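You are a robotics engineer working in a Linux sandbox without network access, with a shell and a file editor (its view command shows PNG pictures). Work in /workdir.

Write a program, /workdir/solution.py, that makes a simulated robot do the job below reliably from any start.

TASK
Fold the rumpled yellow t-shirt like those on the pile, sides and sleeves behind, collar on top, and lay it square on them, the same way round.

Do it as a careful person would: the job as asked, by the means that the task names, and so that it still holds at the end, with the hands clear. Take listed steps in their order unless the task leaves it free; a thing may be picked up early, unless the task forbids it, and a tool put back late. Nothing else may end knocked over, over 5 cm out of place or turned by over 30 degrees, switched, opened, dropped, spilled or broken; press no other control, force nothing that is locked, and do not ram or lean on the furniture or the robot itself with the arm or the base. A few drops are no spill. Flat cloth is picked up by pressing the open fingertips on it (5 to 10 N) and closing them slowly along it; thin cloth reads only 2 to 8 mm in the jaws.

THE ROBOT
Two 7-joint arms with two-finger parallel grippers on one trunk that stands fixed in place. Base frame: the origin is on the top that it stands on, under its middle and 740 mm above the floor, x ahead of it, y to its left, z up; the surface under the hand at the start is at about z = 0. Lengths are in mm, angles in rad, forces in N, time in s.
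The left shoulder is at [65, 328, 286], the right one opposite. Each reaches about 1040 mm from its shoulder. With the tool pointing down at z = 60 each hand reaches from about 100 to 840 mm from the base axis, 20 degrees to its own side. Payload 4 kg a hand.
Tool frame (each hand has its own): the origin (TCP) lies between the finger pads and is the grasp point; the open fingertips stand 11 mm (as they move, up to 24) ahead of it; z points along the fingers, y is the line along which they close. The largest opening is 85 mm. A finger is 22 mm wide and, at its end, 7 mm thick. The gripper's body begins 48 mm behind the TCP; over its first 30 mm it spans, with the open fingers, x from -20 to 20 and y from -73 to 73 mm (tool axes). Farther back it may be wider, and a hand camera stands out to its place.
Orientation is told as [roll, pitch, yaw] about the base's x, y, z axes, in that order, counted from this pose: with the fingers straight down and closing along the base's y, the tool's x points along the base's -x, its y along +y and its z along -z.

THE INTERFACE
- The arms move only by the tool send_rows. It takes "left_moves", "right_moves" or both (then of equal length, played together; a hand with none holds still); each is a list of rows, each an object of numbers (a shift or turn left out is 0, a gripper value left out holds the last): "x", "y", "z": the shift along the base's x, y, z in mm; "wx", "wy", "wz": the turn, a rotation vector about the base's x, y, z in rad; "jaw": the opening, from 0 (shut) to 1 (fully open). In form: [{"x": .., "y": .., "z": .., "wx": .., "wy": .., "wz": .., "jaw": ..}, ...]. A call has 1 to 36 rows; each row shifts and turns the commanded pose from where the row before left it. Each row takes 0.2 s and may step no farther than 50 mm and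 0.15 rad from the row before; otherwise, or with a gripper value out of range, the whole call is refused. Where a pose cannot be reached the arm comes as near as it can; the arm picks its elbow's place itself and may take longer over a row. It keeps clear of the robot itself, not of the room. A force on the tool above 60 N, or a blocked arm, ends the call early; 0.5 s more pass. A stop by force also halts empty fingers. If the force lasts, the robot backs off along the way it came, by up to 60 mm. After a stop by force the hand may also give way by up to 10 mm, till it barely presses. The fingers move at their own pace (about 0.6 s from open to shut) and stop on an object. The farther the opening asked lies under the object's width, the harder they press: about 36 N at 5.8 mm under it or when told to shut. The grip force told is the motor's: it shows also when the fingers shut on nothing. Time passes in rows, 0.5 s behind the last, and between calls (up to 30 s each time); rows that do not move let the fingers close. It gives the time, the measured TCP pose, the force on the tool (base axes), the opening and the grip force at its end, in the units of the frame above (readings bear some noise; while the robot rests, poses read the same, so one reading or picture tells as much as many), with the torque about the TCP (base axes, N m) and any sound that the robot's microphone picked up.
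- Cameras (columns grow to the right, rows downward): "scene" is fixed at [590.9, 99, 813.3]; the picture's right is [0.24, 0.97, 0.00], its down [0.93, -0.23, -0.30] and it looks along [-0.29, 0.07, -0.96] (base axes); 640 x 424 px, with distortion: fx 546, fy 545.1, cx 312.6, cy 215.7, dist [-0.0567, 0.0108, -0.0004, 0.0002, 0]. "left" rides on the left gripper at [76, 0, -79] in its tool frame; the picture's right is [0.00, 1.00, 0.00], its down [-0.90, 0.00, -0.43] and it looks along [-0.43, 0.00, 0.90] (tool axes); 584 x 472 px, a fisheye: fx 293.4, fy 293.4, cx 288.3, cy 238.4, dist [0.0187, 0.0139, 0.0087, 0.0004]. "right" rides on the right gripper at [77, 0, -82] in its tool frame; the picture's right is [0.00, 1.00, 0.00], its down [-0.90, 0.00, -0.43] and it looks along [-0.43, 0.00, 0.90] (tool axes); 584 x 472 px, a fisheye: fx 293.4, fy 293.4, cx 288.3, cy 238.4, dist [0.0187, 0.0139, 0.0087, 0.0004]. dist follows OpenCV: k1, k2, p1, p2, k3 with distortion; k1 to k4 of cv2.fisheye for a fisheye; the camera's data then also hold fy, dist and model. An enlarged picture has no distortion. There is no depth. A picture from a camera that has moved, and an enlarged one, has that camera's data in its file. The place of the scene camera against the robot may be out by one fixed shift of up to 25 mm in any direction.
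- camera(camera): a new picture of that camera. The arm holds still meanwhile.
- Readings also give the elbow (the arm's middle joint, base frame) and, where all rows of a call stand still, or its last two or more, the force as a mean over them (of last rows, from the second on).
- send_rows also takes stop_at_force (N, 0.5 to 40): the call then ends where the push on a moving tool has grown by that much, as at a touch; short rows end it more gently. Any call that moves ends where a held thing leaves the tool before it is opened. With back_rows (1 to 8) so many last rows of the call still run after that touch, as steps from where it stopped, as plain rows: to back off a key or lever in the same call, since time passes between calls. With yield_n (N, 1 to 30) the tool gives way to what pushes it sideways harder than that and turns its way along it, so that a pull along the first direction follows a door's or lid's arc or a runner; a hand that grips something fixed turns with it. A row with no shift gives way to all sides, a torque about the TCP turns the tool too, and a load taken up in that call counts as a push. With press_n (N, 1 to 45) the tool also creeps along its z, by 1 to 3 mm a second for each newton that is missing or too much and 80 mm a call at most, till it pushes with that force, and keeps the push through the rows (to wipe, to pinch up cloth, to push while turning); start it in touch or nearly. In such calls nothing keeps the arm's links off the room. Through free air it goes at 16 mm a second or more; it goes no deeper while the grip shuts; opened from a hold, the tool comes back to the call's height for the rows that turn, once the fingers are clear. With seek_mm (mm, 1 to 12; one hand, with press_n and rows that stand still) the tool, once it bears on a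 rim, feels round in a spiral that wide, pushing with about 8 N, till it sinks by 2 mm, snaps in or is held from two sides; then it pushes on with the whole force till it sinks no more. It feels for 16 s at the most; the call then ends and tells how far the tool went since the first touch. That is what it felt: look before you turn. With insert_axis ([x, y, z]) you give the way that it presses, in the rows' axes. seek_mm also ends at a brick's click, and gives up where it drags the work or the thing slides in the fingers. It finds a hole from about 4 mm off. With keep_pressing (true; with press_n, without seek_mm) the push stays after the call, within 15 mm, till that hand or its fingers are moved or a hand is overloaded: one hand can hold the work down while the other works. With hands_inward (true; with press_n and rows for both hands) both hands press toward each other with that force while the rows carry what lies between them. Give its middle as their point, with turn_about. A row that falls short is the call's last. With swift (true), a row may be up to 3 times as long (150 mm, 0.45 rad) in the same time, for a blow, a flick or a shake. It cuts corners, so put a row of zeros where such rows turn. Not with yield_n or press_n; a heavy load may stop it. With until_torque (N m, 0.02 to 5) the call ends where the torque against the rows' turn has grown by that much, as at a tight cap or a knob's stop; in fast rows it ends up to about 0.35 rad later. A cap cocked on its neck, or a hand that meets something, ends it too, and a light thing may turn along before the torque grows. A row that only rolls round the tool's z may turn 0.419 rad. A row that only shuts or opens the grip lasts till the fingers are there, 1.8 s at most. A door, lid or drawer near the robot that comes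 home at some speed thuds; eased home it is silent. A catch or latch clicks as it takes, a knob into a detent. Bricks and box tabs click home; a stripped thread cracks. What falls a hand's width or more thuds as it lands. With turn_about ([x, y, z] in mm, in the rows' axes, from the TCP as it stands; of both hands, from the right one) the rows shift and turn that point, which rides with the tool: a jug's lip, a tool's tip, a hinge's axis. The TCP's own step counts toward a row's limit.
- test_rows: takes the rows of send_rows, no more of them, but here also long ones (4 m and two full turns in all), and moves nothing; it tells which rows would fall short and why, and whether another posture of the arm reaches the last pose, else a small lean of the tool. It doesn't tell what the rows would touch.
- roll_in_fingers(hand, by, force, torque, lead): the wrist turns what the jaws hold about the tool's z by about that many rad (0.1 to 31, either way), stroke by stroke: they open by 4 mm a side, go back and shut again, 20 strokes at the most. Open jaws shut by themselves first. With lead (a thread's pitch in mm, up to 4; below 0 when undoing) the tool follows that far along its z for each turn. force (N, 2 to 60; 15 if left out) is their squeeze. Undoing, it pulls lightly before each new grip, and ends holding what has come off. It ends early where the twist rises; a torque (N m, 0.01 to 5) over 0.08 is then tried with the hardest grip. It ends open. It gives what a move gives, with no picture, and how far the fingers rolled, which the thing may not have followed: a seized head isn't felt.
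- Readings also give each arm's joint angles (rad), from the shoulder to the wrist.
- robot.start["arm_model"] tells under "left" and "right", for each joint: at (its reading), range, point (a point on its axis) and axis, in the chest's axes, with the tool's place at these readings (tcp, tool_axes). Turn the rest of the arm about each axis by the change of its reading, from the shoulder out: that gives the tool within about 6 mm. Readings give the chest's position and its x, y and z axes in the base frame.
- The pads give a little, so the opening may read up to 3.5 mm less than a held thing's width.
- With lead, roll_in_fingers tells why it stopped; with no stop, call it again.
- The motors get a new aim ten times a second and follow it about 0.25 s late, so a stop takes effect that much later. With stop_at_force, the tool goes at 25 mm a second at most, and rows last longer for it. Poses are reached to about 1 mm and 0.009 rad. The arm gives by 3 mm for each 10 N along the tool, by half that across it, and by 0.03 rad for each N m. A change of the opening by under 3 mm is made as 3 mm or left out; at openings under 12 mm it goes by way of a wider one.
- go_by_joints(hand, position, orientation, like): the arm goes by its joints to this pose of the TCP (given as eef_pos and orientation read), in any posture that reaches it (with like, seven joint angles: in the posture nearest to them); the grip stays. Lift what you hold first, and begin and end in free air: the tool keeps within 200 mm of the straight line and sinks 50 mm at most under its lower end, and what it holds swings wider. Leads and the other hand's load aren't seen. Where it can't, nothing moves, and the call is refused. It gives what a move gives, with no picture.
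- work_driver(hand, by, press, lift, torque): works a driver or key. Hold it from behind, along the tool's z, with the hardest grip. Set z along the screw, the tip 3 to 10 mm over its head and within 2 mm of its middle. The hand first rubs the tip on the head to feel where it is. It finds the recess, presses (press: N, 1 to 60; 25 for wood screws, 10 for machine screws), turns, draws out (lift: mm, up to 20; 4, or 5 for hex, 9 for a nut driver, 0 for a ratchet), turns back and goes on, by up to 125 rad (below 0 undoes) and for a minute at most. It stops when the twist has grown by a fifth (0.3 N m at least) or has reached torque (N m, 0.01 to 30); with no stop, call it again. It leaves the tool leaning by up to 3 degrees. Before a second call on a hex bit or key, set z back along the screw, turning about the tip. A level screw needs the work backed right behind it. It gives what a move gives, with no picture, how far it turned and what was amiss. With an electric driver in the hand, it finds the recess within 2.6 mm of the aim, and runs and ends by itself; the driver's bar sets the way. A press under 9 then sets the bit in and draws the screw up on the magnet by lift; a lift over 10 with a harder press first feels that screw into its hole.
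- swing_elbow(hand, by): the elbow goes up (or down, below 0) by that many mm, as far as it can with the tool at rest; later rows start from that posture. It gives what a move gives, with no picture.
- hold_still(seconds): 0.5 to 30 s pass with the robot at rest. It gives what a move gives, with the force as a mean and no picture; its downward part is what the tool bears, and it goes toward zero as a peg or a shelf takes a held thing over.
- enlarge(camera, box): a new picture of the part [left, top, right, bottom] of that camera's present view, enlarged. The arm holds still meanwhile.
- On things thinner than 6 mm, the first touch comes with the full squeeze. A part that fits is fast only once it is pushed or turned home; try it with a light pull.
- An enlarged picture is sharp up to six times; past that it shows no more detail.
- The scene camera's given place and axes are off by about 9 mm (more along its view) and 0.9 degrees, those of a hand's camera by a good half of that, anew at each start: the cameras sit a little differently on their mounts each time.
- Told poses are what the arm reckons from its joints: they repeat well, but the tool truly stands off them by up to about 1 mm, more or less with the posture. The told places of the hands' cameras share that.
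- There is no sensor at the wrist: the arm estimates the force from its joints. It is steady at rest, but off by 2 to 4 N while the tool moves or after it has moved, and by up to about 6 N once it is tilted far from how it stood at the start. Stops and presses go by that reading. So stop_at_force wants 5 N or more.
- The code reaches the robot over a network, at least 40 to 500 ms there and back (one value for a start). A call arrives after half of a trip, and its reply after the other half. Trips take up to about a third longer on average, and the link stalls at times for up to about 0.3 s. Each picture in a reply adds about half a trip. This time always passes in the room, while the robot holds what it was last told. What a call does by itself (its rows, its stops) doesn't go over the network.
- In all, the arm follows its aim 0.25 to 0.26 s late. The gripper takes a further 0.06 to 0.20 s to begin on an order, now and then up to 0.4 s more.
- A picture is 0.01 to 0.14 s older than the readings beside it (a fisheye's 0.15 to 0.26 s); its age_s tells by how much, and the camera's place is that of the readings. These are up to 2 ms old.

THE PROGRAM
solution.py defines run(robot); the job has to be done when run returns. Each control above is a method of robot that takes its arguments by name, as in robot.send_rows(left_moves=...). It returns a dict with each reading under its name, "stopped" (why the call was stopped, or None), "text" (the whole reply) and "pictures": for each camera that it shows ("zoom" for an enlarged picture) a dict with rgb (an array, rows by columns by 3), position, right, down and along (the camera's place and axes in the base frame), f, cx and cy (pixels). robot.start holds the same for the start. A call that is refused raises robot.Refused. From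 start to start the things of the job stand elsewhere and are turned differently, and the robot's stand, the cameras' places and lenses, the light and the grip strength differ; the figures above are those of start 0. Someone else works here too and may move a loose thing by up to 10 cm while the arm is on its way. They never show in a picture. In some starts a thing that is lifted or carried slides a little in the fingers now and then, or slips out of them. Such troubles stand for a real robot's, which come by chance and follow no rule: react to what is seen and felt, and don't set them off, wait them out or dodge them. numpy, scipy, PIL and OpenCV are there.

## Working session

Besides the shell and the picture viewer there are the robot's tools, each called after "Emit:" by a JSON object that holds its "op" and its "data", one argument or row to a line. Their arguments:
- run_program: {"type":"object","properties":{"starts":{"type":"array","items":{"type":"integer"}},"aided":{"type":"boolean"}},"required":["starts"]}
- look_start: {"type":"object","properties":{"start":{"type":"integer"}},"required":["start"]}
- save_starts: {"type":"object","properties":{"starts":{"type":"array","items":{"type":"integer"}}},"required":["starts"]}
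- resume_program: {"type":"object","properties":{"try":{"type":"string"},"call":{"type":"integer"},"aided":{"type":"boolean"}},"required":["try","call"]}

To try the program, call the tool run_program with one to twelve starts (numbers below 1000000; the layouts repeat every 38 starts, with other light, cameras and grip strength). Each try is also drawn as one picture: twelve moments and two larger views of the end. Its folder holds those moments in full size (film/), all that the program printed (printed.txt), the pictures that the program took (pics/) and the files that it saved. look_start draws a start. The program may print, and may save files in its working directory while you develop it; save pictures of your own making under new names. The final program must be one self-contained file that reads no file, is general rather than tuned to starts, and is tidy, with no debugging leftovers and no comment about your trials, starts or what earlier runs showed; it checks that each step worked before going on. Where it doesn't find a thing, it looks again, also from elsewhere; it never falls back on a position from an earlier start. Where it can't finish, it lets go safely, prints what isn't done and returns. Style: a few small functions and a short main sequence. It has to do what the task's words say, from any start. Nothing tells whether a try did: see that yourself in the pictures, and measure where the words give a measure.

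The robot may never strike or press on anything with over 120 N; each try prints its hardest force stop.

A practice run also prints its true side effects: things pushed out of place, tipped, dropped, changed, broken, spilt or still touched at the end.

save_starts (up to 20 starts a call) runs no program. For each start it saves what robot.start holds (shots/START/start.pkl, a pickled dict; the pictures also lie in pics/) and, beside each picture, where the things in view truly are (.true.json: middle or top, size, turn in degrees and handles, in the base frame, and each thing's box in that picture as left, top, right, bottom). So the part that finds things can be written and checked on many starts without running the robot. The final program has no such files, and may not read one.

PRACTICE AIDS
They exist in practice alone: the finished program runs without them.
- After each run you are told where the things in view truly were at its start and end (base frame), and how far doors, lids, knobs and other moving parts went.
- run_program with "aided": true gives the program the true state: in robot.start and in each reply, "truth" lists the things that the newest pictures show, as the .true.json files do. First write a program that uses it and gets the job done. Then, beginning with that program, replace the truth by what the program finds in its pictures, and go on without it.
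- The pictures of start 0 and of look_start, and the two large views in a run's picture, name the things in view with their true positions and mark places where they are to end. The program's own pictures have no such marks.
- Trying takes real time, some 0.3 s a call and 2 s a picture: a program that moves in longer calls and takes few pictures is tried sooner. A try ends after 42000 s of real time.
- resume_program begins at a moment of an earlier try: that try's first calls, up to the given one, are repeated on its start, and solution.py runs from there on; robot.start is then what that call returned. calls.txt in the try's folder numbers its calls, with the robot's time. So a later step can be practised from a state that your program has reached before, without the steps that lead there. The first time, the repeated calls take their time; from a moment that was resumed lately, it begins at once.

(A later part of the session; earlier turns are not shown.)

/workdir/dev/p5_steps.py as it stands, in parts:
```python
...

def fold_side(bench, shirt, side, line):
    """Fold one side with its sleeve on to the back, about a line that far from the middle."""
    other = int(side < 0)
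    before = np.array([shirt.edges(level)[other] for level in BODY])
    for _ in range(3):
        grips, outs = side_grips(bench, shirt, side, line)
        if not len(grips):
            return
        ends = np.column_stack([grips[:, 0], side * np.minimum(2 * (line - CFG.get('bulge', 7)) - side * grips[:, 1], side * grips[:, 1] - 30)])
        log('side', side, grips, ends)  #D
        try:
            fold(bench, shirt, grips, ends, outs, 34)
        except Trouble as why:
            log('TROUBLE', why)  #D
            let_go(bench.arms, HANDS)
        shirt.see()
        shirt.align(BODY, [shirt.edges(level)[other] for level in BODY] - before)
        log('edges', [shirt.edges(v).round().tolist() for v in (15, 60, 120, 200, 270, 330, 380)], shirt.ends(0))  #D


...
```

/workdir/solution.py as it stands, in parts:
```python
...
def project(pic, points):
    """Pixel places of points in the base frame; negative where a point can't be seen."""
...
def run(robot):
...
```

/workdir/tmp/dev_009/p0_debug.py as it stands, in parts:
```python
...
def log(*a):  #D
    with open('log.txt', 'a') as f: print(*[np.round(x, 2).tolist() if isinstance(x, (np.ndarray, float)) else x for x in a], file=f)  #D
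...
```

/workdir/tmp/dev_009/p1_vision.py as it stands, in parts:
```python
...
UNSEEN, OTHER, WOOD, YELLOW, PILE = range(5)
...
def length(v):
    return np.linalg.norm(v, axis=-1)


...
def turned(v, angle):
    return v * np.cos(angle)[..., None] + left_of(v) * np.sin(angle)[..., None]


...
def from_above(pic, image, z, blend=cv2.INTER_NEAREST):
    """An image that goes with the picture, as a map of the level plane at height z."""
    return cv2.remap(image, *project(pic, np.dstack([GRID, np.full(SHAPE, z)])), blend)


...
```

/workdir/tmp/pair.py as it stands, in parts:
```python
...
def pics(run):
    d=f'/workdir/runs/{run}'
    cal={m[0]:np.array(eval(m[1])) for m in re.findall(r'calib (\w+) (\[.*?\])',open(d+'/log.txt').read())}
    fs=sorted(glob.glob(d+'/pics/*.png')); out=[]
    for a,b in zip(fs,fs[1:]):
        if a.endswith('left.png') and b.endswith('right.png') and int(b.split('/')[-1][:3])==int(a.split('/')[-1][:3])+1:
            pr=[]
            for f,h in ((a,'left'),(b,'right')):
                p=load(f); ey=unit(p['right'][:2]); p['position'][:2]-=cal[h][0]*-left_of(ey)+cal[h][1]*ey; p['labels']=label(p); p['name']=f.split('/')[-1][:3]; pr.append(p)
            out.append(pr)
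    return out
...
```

View /workdir/tmp/v.png

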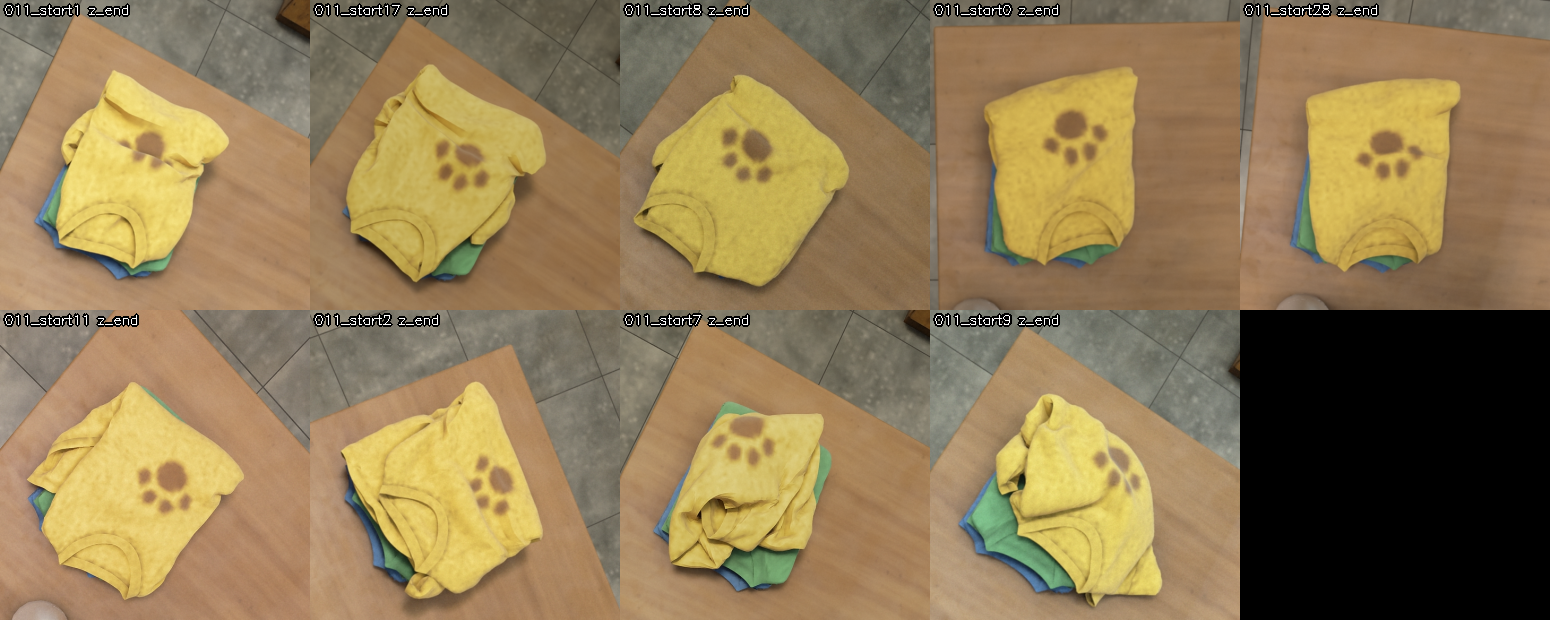

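```bash
cd /workdir; cat > tmp/crop.py <<'E'
import sys,glob,re,numpy as np,cv2
sys.path.insert(0,'/workdir/tmp')
from pair import *
# crop.py run:index[:hand] ... x0,x1,y0,y1  -> fine top view, 1 mm a pixel
x0,x1,y0,y1=map(int,sys.argv[-1].split(',')); ims=[]
for spec in sys.argv[2:-1]:
    run,i,*h=spec.split(':'); p=pics(run)[int(i)][int(h[0]) if h else 0]
    X,Y=np.meshgrid(np.arange(x1,x0,-1.),np.arange(y1,y0,-1.),indexing='ij')
    im=cv2.remap(p['rgb'],*project(p,np.dstack([X,Y,0*X+5])),cv2.INTER_CUBIC)[...,::-1].astype('f4')
    im=np.clip((im-im.mean())*1.5+130,0,255).astype('u1').copy(); cv2.putText(im,run[4:]+' '+p['name'],(3,12),0,.45,(0,0,0)); ims.append(im)
n=int(sys.argv[1]); ims+=[ims[0]*0]*(-len(ims)%n)
cv2.imwrite('/workdir/tmp/v.png',np.vstack([np.hstack(ims[i:i+n]) for i in range(0,len(ims),n)]))
E
python3 tmp/crop.py 4 011_start{1,17,7,9,24,0,28,11}:-6:1 150,400,-195,195; grep -n "def " runs/007_start1/solution.py | sed -n 20,60p | tr '\n' ' '; grep -A12 -E "^track lay_out" runs/011_start1/log.txt | cut -c1-220 | grep -v TRUE
```

```text
149:def turn_of(aim): 157:    def __init__(self, robot): 166:    def turn(self, hand): 169:    def at(self, hand): 177:    def free_yaw(self, hand, xy): 181:    def shortfall(self, hand, aims): 192:    def within_reach(self, hand, aim): 199:    def rows(self, legs, step): 219:    def move(self, *legs, step=48, **options): 230:    def note(self, n=0):  #D 235:    def changed(self, hand, z=None, jaw=None, shift=(0, 0, 0)): 241:    def picture(self, hand): 255:def rest_aim(arms, hand): 259:def unwind(arms): 267:def viewpoint(arms, hand, spot, height=LOOK_HEIGHT): 276:def look(arms, spot, height=LOOK_HEIGHT): 281:def patch(pics, kind, z): 288:def calibrate(arms, hand, spot): 311:    def __init__(self, pics, height=None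): 331:def farthest_corners(mask): 342:    def __init__(self, mask, least=270, depth=150): 353:    def measured(self): 356:    def point(self, across, along): 359:    def edges(self, level): 364:    def centre(self): 370:    def see(self, mask): 377:def grip_yaw(arms, hand, xy, out): 382:def pinch(arms, grips, z=0, jaw=JAW): 388:def let_go(arms, hands, jaw=0.35): 394:def shirt(arms, spot, name): 401:def lay(arms, end, run, half, hang, yaws, lean): 403:    def both(back, z, tilt=0): 409:def fold(arms, grips, ends, apex, land, leans, n=8): 421:def snap(arms, name, hand='right'): 426:def run(robot): 536:def variant(robot): track lay_out 2.59 left: [233.18, 33.14, 29.0, 4.04, 0.0, 0.0, 0.0] -> [262.17, 142.67, 32.0, 2.23, 0.19, 0.1, 0.0] right: [516.07, 65.72, 29.0, 5.61, 0.0, 0.0, 0.0] -> [226.57, -139.86, 32.0, 3.8, 0.24, -0.17, 0.0]
  travel[30] t=119.3 r=673 l:[233, 34, 128] F[0, 0, 3] w46.8 q-0.7,-2.4 r:[517, 65, 128] F[0, 2, -1] w47.1 q-0.2,1.7
  pinch[3] t=120.6 r=681 l:[234, 32, 29] F[0, 0, 3] w46.8 q-0.4,-2.6 r:[516, 66, 30] F[0, 2, 0] w47.1 q-0.2,1.7
  pinch[9] t=129.3 r=881 l:[234, 33, 26] F[2, -1, 6] w3.6 q-0.4,-2.6 r:[515, 65, 26] F[-3, -1, 7] w3.6 q-0.2,1.7
  follow[36] t=137.6 r=1035 l:[438, 121, 193] F[1, -4, 2] w3.3 q-0.9,-0.3 r:[405, -162, 190] F[1, 2, 0] w3.3 q0.0,-0.1
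  follow[6] t=140.1 r=1094 l:[260, 143, 31] F[0, -2, 3] w3.3 q-0.2,-1.4 r:[227, -140, 29] F[1, 2, 2] w3.6 q0.3,-1.1
  let_go[4] t=142.7 r=1141 l:[253, 140, 159] F[0, -2, 2] w29.1 q-0.8,-0.6 r:[217, -134, 156] F[0, 1, 0] w29.7 q0.1,-0.8
  travel[15] t=146.8 r=1144 l:[389, 379, 400] F[-1, 0, 2] w85.2 q-0.2,0.1 r:[391, -379, 400] F[-1, 1, -1] w85.2 q1.0,0.2
  travel[8] t=154.0 r=1151 l:[249, 216, 420] F[0, -1, 2] w85.2 q-0.2,-0.1 r:[226, -248, 417] F[0, 1, 0] w85.2 q-0.1,-0.0
hem 0.96 [235.82, 1.23, -4.5] [-154.6, 156.96] 401.84
print 0.0
flat [235.45, 12.14, -10.28] [-154.29, 158.45] [5.95, 397.25] 397.88
```

View /workdir/tmp/v.png

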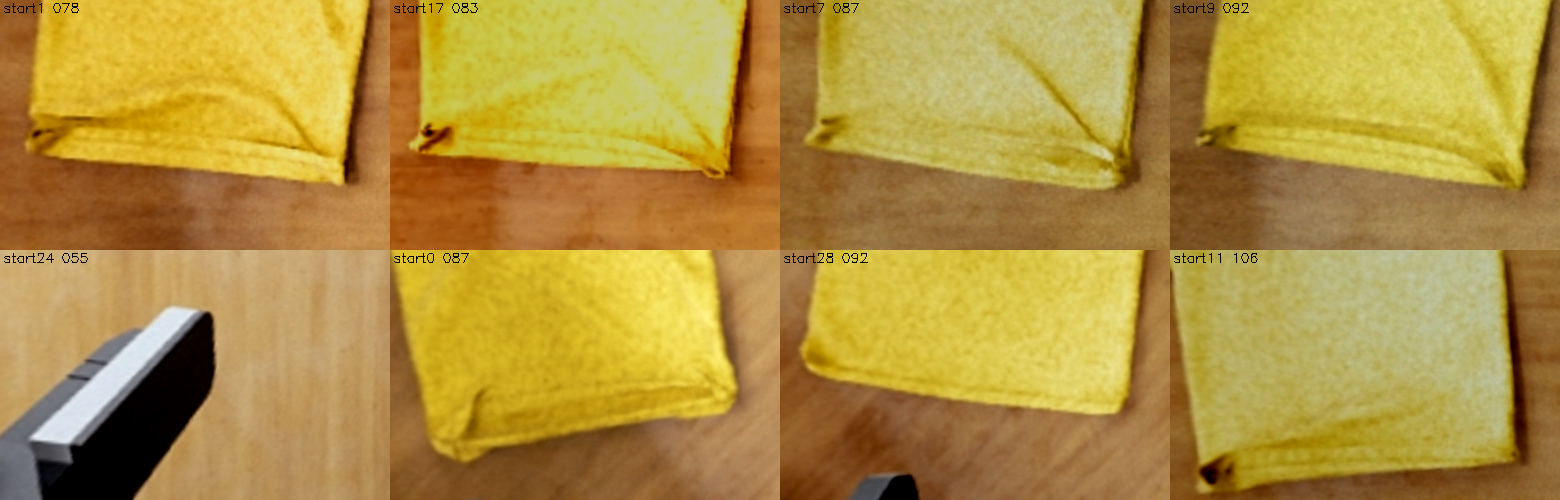

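```bash
cd /workdir; sed -n '377,407p' runs/007_start1/solution.py; sed -n '426,490p' runs/007_start1/solution.py | cut -c1-200; for s in 13 18 8 11 24; do echo "== $s"; grep -E "^(place|hem|print|track|TROUBLE|side|Traceback|\w*Error|.*Refused)|stopped in|reach" runs/011_start$s/log.txt | grep -v "as much as was asked" | sed -E 's/\.[0-9]{2,}//g; s/, /,/g; s/F\[[^]]*\]//g' | cut -c1-190 | head -22; done
```

```text
def grip_yaw(arms, hand, xy, out):
    free = arms.free_yaw(hand, xy)
    return free + (heading(out) - free) % np.pi - np.pi / 2


def pinch(arms, grips, z=0, jaw=JAW):
    arms.move({h: pose(xy, z + 130, yaw, jaw) for h, (xy, yaw) in grips.items()})
    arms.move({h: pose(xy, z + 29, yaw, jaw) for h, (xy, yaw) in grips.items()})
    arms.move(*[{h: arms.changed(h, jaw=j * jaw) for h in grips} for j in (1, 1, 0.5, 0)], press_n=7)


def let_go(arms, hands, jaw=0.35):
    back = {h: arms.turn(h).apply([0, 0, 1]) for h in hands}
    arms.move({h: arms.changed(h, jaw=jaw) for h in hands}, {h: arms.changed(h, jaw=jaw, shift=40 * back[h]) for h in hands},
              {h: arms.changed(h, jaw=jaw, shift=40 * back[h] + [0, 0, 90]) for h in hands})


def shirt(arms, spot, name):
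    pics = look(arms, spot)
    mask = patch(pics, YELLOW, 4)
    show(name, pics[0], mask); truth(name, {'truth': arms.seen.get('truth', [])[:1]})
    return mask, pics


def lay(arms, end, run, half, hang, yaws, lean):
    side = left_of(run) * np.sign(left_of(run)[1])
    def both(back, z, tilt=0):
        return {h: pose(end - run * back + s * side * half, z, yaws[h], 0, -run * tilt) for h, s in zip(HANDS, (1, -1))}
    arms.move(both(hang + 50, hang + 45), both(hang - 10, hang - 15), both(30, 45, lean), both(0, 32, lean))
    let_go(arms, HANDS)

def run(robot):
    var = variant(robot)
    mode, grab, depth, tilt = [('A', 'fold', 14, 0.6), ('A', 'fold', 24, 0.6), ('A', 'fold', 14, 0.1), ('A', 'fold', 24, 0.1), ('A', 'fold', 18, -0.45),
                               ('E', 'fold', 14, 0.6), ('E', 'fold', 24, 0.1), ('E', 'fold', 18, -0.45), ('E', 'neck', 18, 0.6), ('E', 'neck', 26, 0.6), ('A', 'neck', 24, 0.6)][var]
    log(var, mode, grab, depth, tilt)
    arms = Arms(robot)
    unwind(arms)
    mask, pics = shirt(arms, np.array([450., 0]), 'first')
    c = GRID[mask].mean(0)
    arms.move({h: rest_aim(arms, h) for h in HANDS})
    for h in HANDS: calibrate(arms, h, c)
    pc = GRID[patch(pics, PILE, 30)].mean(0)
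    pile = Pile(look(arms, pc))
    mask, pics = shirt(arms, c, 'heap')
    tips, outs = farthest_corners(mask)
    order = np.argsort(-tips[:, 1]); log('tips', tips, outs)
    grips = {h: (tips[i] - 14 * outs[i], grip_yaw(arms, h, tips[i], outs[i])) for h, i in zip(HANDS, order)}
    pinch(arms, grips)
    hem0 = np.array([min(640., pile.middle[0] + 150), -50]); up = np.array([-1., 0])
    P = lambda x, w, z: {h: pose([x, hem0[1] + s * w / 2], z, np.pi, 0) for h, s in zip(HANDS, (1, -1))}
    w = length(tips[0] - tips[1])
    arms.move({h: arms.changed(h, z=110) for h in HANDS}, P(500, w + 60, 400))
    arms.move(P(500, 620, 400), stop_at_force=6)
    w = length(arms.at('left')[:2] - arms.at('right')[:2]) - 25
    lay(arms, hem0 + up * 330, up, w / 2, 300, dict.fromkeys(HANDS, np.pi), 0)
    mask, pics = shirt(arms, hem0 + up * 170, 'lay1')
    f = Flat(mask); s, a = f.measured(); n, e = f.up, left_of(f.up); log('fill', f.fill)
    low = a < 100
    hem = f.rim[[np.argmax(np.where(low, k * s - a, -1e9)) for k in (1, -1)]]
    outs = [unit(e - n), unit(-e - n)]
    order = np.argsort(-hem[:, 1])
    grips = {h: (hem[i] - 14 * outs[i], grip_yaw(arms, h, hem[i], outs[i])) for h, i in zip(HANDS, order)}
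    pinch(arms, grips)
    w = length(grips['left'][0] - grips['right'][0]) + 4
    yaws = {h: grips[h][1] + wrap(heading(up) - heading(n)) for h in HANDS}
    arms.move({h: pose([480, hem0[1] + s * w / 2], 330, yaws[h], 0) for h, s in zip(HANDS, (1, -1))})
    lay(arms, hem0, -up, w / 2, 420, yaws, [0, 0.4][var % 2])
    for k in range(2):
        mask, pics = shirt(arms, hem0 + up * 200, f'flat{k}')
        if k == 0:
            f = Flat(mask); f.centre(); n, e = f.up, left_of(f.up)
            log('flat', area(mask), f.fill, f.edges(100), f.measured()[1].max(), np.degrees(heading(n)))
        s, a = f.see(mask); sg = (-1, 1)[k]; out = e * sg; s = s * sg; rim = f.rim
        i = np.argmax(s + 0.3 * a - 1e3 * (a < 200))
        normal = bends(rim)[1][i]
        side = abs(f.edges(45)[k])
        pts = [rim[i] - 12 * unit(normal + out), f.point(sg * (side - 8), 30)]
        order = np.argsort([p[0] for p in pts])[::(1 if out[1] > 0 else -1)]
        grips = {h: (pts[i], grip_yaw(arms, h, pts[i], out)) for h, i in zip(HANDS, order)}
        line = 98
        ends = {h: xy - out * (2 * ((xy - f.origin) @ out - line)) for h, (xy, _) in grips.items()}
        leans = {h: -out * 0.35 if i == 0 else 0 * out for h, i in zip(HANDS, order)}
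        log('side', k, [g[0].round() for g in grips.values()], [v.round() for v in ends.values()])
        pinch(arms, grips)
        fold(arms, grips, ends, 0.75, 34, leans, 6)
    mask, pics = shirt(arms, hem0 + up * 200, 'strip')
    s, a = f.see(mask)
    log('strip', [f.edges(v).round().tolist() for v in (20, 100, 200, 300, 360)])
    top = a[(abs(s) < 15)].max(); bot = a[abs(s) < 50].min()
    log('top', top, a.max(), 'bot', bot)
    if mode == 'A':
        lo, hi = f.edges(bot + 25)
        pts = [f.point(v, a[(abs(s - v) < 8) & (a < 100)].min() + 13) for v in (lo + 22, hi - 22)]
        goal = [top - 22] * 2
    else:
== 13
place [605,90,-151] room 0.0 total 19.4
hem 0 [0.0,0.0,0.0] [0.0,0.0] 633
place [343.9,-50,83] room 0.0 total 3
hem 0 [332,-34,85] [-155,157] 287
print 840.0
track lay_out 0 right: [476,-24,29.0,3,-0.0,0.0,0.0] -> [666,-40.3,32.0,2,-0.1,-0,0.0] left: [189,1,29.0,2,-0.0,0.0,0.0] -> [527,211,32.0,1,-0,-0,0.0]
hem 0 [617,90,-153] [-148,150] 401
hem 0 [617,90,-153] [-148,150] 401
print 0.0
track lay_out 0 right: [666,-36,29.0,1,-0.0,0.0,0.0] -> [663,-35,32.0,1,-0.1,-0,0.0] left: [541,209,29.0,2,-0.0,0.0,0.0] -> [530,206,32.0,2,-0,-0,0.0]
hem 0 [611,98,-151] [-158,156] 410
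hem 0 [611,98,-151] [-158,156] 410
print 0.0
track lay_out 0 right: [664,-30,29.0,1,-0.0,0.0,0.0] -> [663,-34,32.0,1,-0.1,-0,0.0] left: [536.1,211,29.0,2,-0.0,0.0,0.0] -> [530,205,32.0,2,-0,-0,0.0]
hem 0 [613,97,-151] [-159,156] 418
TROUBLE the shirt does not come to lie flat
== 18
place [96,26,-21] room 13 total 40
hem 0 [0.0,0.0,0.0] [0.0,0.0] 290.0
TROUBLE a pinch missed the cloth
hem 0 [0.0,0.0,0.0] [0.0,0.0] 291
place [323,71,-82] room 2 total 6
hem 0 [346,57,-85] [-159,115] 321
place [385,94,-84] room 4 total 9
hem 0 [346,57,-85] [0.0,0.0] 502
TROUBLE the shirt shows no corners
  travel[21] t=235.7 r=1603 l:[234,4,399]  w85.1 q-0.5,0.5 r:[224,-204,328]  w85.1 q-0.5,-2.2 left hand out of reach,approached as far as the arm can: row 16 (row 16: the arm would meet the 
  travel[6] t=236.4 r=1604 l:[235,4,399]  w85.1 q-0.5,0.5 r:[223,-204,327]  w85.1 q-0.5,-2.2 left hand out of reach,approached as far as the arm can: row 1 (row 1: the arm would meet the oth
  travel[17] t=268.6 r=1648 l:[229,-30,417]  w85.1 q-0.7,-0.1 r:[30,-162,326]  w85.1 q-1.4,-1.7 right hand out of reach,approached as far as the arm can: row 14 (row 14: the arm would meet t
  travel[5] t=269.4 r=1649 l:[224,-41,416]  w85.1 q-0.7,-0.2 r:[30,-162,326]  w85.1 q-1.4,-1.7 right hand out of reach,approached as far as the arm can: row 1 (row 1: the arm would meet the 
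TROUBLE the shirt is not to be seen
  travel[21] t=283.8 r=1665 l:[235,7,398]  w85.1 q-0.5,0.5 r:[224,-204,326]  w85.1 q-0.2,-2.2 left hand out of reach,approached as far as the arm can: row 16 (row 16: the arm would meet the 
  travel[6] t=284.5 r=1666 l:[235,7,398]  w85.1 q-0.5,0.5 r:[224,-204,326]  w85.1 q-0.2,-2.2 left hand out of reach,approached as far as the arm can: row 1 (row 1: the arm would meet the oth
== 8
place [207,-6.0,4] room 0 total 5
hem 0 [0.0,0.0,0.0] [0.0,0.0] 515
place [349,-43,83] room 0.0 total 3
hem 0 [328,-21,88] [-160,159] 283
print 84.0
track lay_out 1 left: [182,6,29.0,2.3,0.0,0.0,0.0] -> [206,141,32.0,0,0,0,0.0] right: [475.6,-11,29.0,3,0.0,0.0,0.0] -> [228,-151,32.0,2,0,-0,0.0]
hem 0 [190.8,-19,6.0] [-159,160] 443
print 1504.0
hem 0 [190.8,-19,6.0] [-159,160] 443
print 1504.0
place [305,53.9,-79] room 0.0 total 2
track lay_out 1 left: [197,127,29.0,4,-0,0,0.0] -> [447,70,32.0,2,0,-0,0.0] right: [228,-155,29.0,5,-0,-0,0.0] -> [167,17,32.0,4,0,-0,0.0]
hem 0 [289,63,-76] [-158,159] 439.6
print 1504.0
track lay_out 1 left: [156,12,29.0,4,0.0,0.0,0.0] -> [206,138,32.0,2,0,0,0.0] right: [440,63,29.0,5,0.0,0.0,0.0] -> [228,-149,32.0,4.0,0,-0,0.0]
hem 0 [201,-4,6.0] [-156,156] 396
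print 0.0
side -1 [[29,-126.1],[292,-200]] [[29,-44],[292,29]]
track fold 0 right: [240,-125,29.0,6,0.0,-0.0,0.0] -> [235,-44.0,34.0,6,0,-0.4,0.0] left: [507,-181,29.0,0,0.0,-0.0,0.0] -> [492,47,34.0,0,0,-0.4,0.0]
  pinch[16] t=230.3 r=2049 l:[513,-196,26]  w23.9 q0.3,2.1 r:[243,-138,28]  w24.7 q1.8,0.9 right hand out of reach,approached as far as the arm can: row 10 (row 10: joint 1 at its end (1 is 
  follow[11] t=231.9 r=2088 l:[508,-178,44]  w2.3 q0.2,2.2 r:[244,-137,28]  w7.3 q1.7,0.8 right hand out of reach,approached as far as the arm can: row 1 (row 1: joint 1 at its end (1 is at 
  follow[9] t=232.8 r=2112 l:[507,-151,76]  w2.3 q0.2,2.2 r:[244,-136,28]  w6.8 q1.7,0.8 right hand out of reach,approached as far as the arm can: row 1 (row 1: joint 1 at its end (1 is at t
== 11
place [171,-10,3] room 4 total 10
hem 0 [0.0,0.0,0.0] [0.0,0.0] 425
place [309,105,-76] room 1 total 7
hem 0 [339,116,-79] [-157,156] 333
print 1388.0
track lay_out 2 left: [200,66,29.0,4,0.0,0.0,0.0] -> [171.9,134,32.0,2,0,0.2,0.0] right: [484,122,29.0,5,0.0,0.0,0.0] -> [190,-154,32.0,3,0,-0,0.0]
hem 0 [177,0,6.0] [-157,155] 349
print 0.0
side -1 [[29,-118],[286,-205]] [[29,-50],[286,36]]
track fold 0.7 right: [223,-115,29.0,6,0.0,-0.0,0.0] -> [213.5,-48,34.0,6,0,-0.4,0.0] left: [490,-164,29.0,3,0.0,-0.0,0.0] -> [456,74,34.0,3,0,-0.4,0.0]
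  pinch[3] t=187.5 r=1165 l:[488,-187,28]  w47.2 q0.3,-0.6 r:[227,-138,59]  w47.2 q1.7,1.0 right hand out of reach,approached as far as the arm can: row 3 (row 3: joint 1 at its end (1 is at
TROUBLE the hands did not get to the cloth
side -1 [[29,-118],[285,-203]] [[29,-50],[285,35]]
track fold 0 right: [224,-115,29.0,6,0.0,-0.0,0.0] -> [214,-48,34.0,6,0,-0.4,0.0] left: [489,-163.5,29.0,3,0.0,-0.0,0.0] -> [455,72,34.0,3,0,-0.4,0.0]
side 1 [[37,124],[319,195]] [[37,53],[319,-16]]
track fold 0 right: [178,126,29.0,3,-0.0,0.0,0.0] -> [187,56,34.0,3,-0,0.4,0.0] left: [449,234,29.0,3,-0.0,0.0,0.0] -> [477,23.9,34.0,3,-0,0.4,0.0]
track fold 0.8 right: [204,-71.4,29.0,1,0.0,-0.0,0.0] -> [471,-23,42.0,1,-0,-0,0.0] left: [210,55,29.0,4,0.0,-0.0,0.0] -> [448,109,42.0,4,-0,-0,0.0]
track stack 0 right: [349.0,-45,29.0,1.7,-0.0,0.0,0.0] -> [351,302,82.0,1,-0,0,0.0] left: [329,102,29.0,4,-0.0,0.0,0.0] -> [348,452,82.0,4,-0.6,-0,0.0]
== 24
place [230,4,-7] room 0.0 total 29
hem 0 [0.0,0.0,0.0] [0.0,0.0] 694.0
place [342,-35,81] room 0.0 total 3
hem 0 [311,-23,82] [-154,157] 300
print 308.0
track lay_out 1 left: [459,-27,29.0,0,-0.0,0.0,0.0] -> [258,146,32.0,2,0,0,0.0] right: [173,12,29.0,2,-0.0,0.0,0.0] -> [222,-140,32.0,3.8,0,-0,0.0]
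hem 0 [237,2,-7.5] [-151,152.7] 394
print 0.0
side -1 [[28,-117],[292,-169]] [[28,-52.6],[292,-0]]
track fold 0 left: [255,-119,29.0,-0,-0.0,0.0,0.0] -> [262.4,-54,34.0,-0,-0,-0.4,0.0] right: [512,-199,29.0,3,-0.0,0.0,0.0] -> [530,-30,34.0,3,-0,-0.4,0.0]
side 1 [[29.6,121],[269,158]] [[29.6,51],[269,13]]
track fold 0 left: [275,127,29.0,3,0.0,0.0,0.0] -> [266,57,34.0,3,0,0.4,0.0] right: [518,132,29.0,2,0.0,0.0,0.0] -> [499,-10,34.0,2,0,0.4,0.0]
track fold 0 right: [260.6,-62,29.0,1,-0.0,0.0,0.0] -> [526,-102,42.0,1,-0.4,0,0.0] left: [285,74.5,29.0,4,0.0,0.0,0.0] -> [548,31,42.0,4,-0,0,0.0]
track stack 3 right: [503,-104,29.0,2,-0.0,0.0,0.0] -> [927.9,-189,74.0,4,0.6,0,0.0]
Refused: it found no way there; nothing moved
```

```bash
cd /workdir; cat > tmp/stage.py <<'E'
import sys,re,numpy as np,cv2
sys.path.insert(0,'/workdir/tmp')
from pair import *
# stage.py run ... : flat, strip, packet, pile views drawn in the frames that the program used
def view(p,place,z,x0,x1,mask=None,lines=(),name=''):
    X,Y=np.meshgrid(np.arange(x1,x0,-1.5),np.arange(255,-255,-1.5) if x1-x0>400 and not lines[1:] else np.arange(150,-150,-1.5),indexing='ij')
    P=turned(np.dstack([X,Y]),place[2])+place[:2]
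    im=cv2.remap(p['rgb'],*project(p,np.dstack([P,0*X+z])),cv2.INTER_CUBIC)[...,::-1].copy()
    for y in lines: im[::4,int((Y[0,0]-y)/1.5)]=(255,0,0)
    if x0<-100:
        for x in (-114,114): im[int((x1-x)/1.5),::4]=(255,0,0)
    cv2.putText(im,name,(3,12),0,.45,(0,0,0)); return np.pad(im,((0,320-im.shape[0]),(0,2),(0,0)))
rows=[]
for run in sys.argv[1:]:
    L=open(f'/workdir/runs/{run}/log.txt').read(); P=pics(run)
    fr=lambda k:np.array(eval(re.findall(r'^'+k+r' (\[.*?\])',L,re.M)[-1]))/[1,1,57.3]
    m=re.findall(r'^pile (\[.*?\]) \S+ \S+ (\S+) (\S+)',L,re.M)[-1]; pl=np.r_[eval(m[0]),np.radians(float(m[2]))]
    names=[f.split('_',1)[1][:-4] for f in sorted(__import__('os').listdir(f'/workdir/runs/{run}')) if re.match(r'd\d\d_',f)]
    n=len([x for x in names[max(i for i,x in enumerate(names) if x=='lay_out'):] if x=='fold_side'])
    k=next(i for i in range(len(P)-2,0,-1) if (from_above(P[i][0],P[i][0]['labels'],4)==YELLOW).any() and length(P[i][0]['position']-P[-1][0]['position'])>60)
    rows.append(np.hstack([view(P[k-1-n][0],fr('flat'),3,-20,455,lines=(0,),name=run[4:]),view(P[k-1][0],fr('half'),8,-20,455,lines=(-92,92)),view(P[k][0],fr('half'),15,150,455,lines=(-92,92))[:, :],view(P[-1][0],pl,float(m[1])+18,-150,150,lines=(-94,0,94))]))
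    a=rows[-1]; w=a.shape[1]; b=np.hstack([a[:,:544],np.vstack([cv2.resize(a[:204,544:746],(160,160)),cv2.resize(a[:200,746:948],(160,160))])]); rows[-1]=b
rows+=[rows[0]*0]*(len(rows)%2)
cv2.imwrite('/workdir/tmp/v.png',np.vstack([np.hstack(rows[i:i+2]) for i in range(0,len(rows),2)]))
E
python3 tmp/stage.py 011_start{0,28,1,17,8,11}
```

```text
(no output)
```

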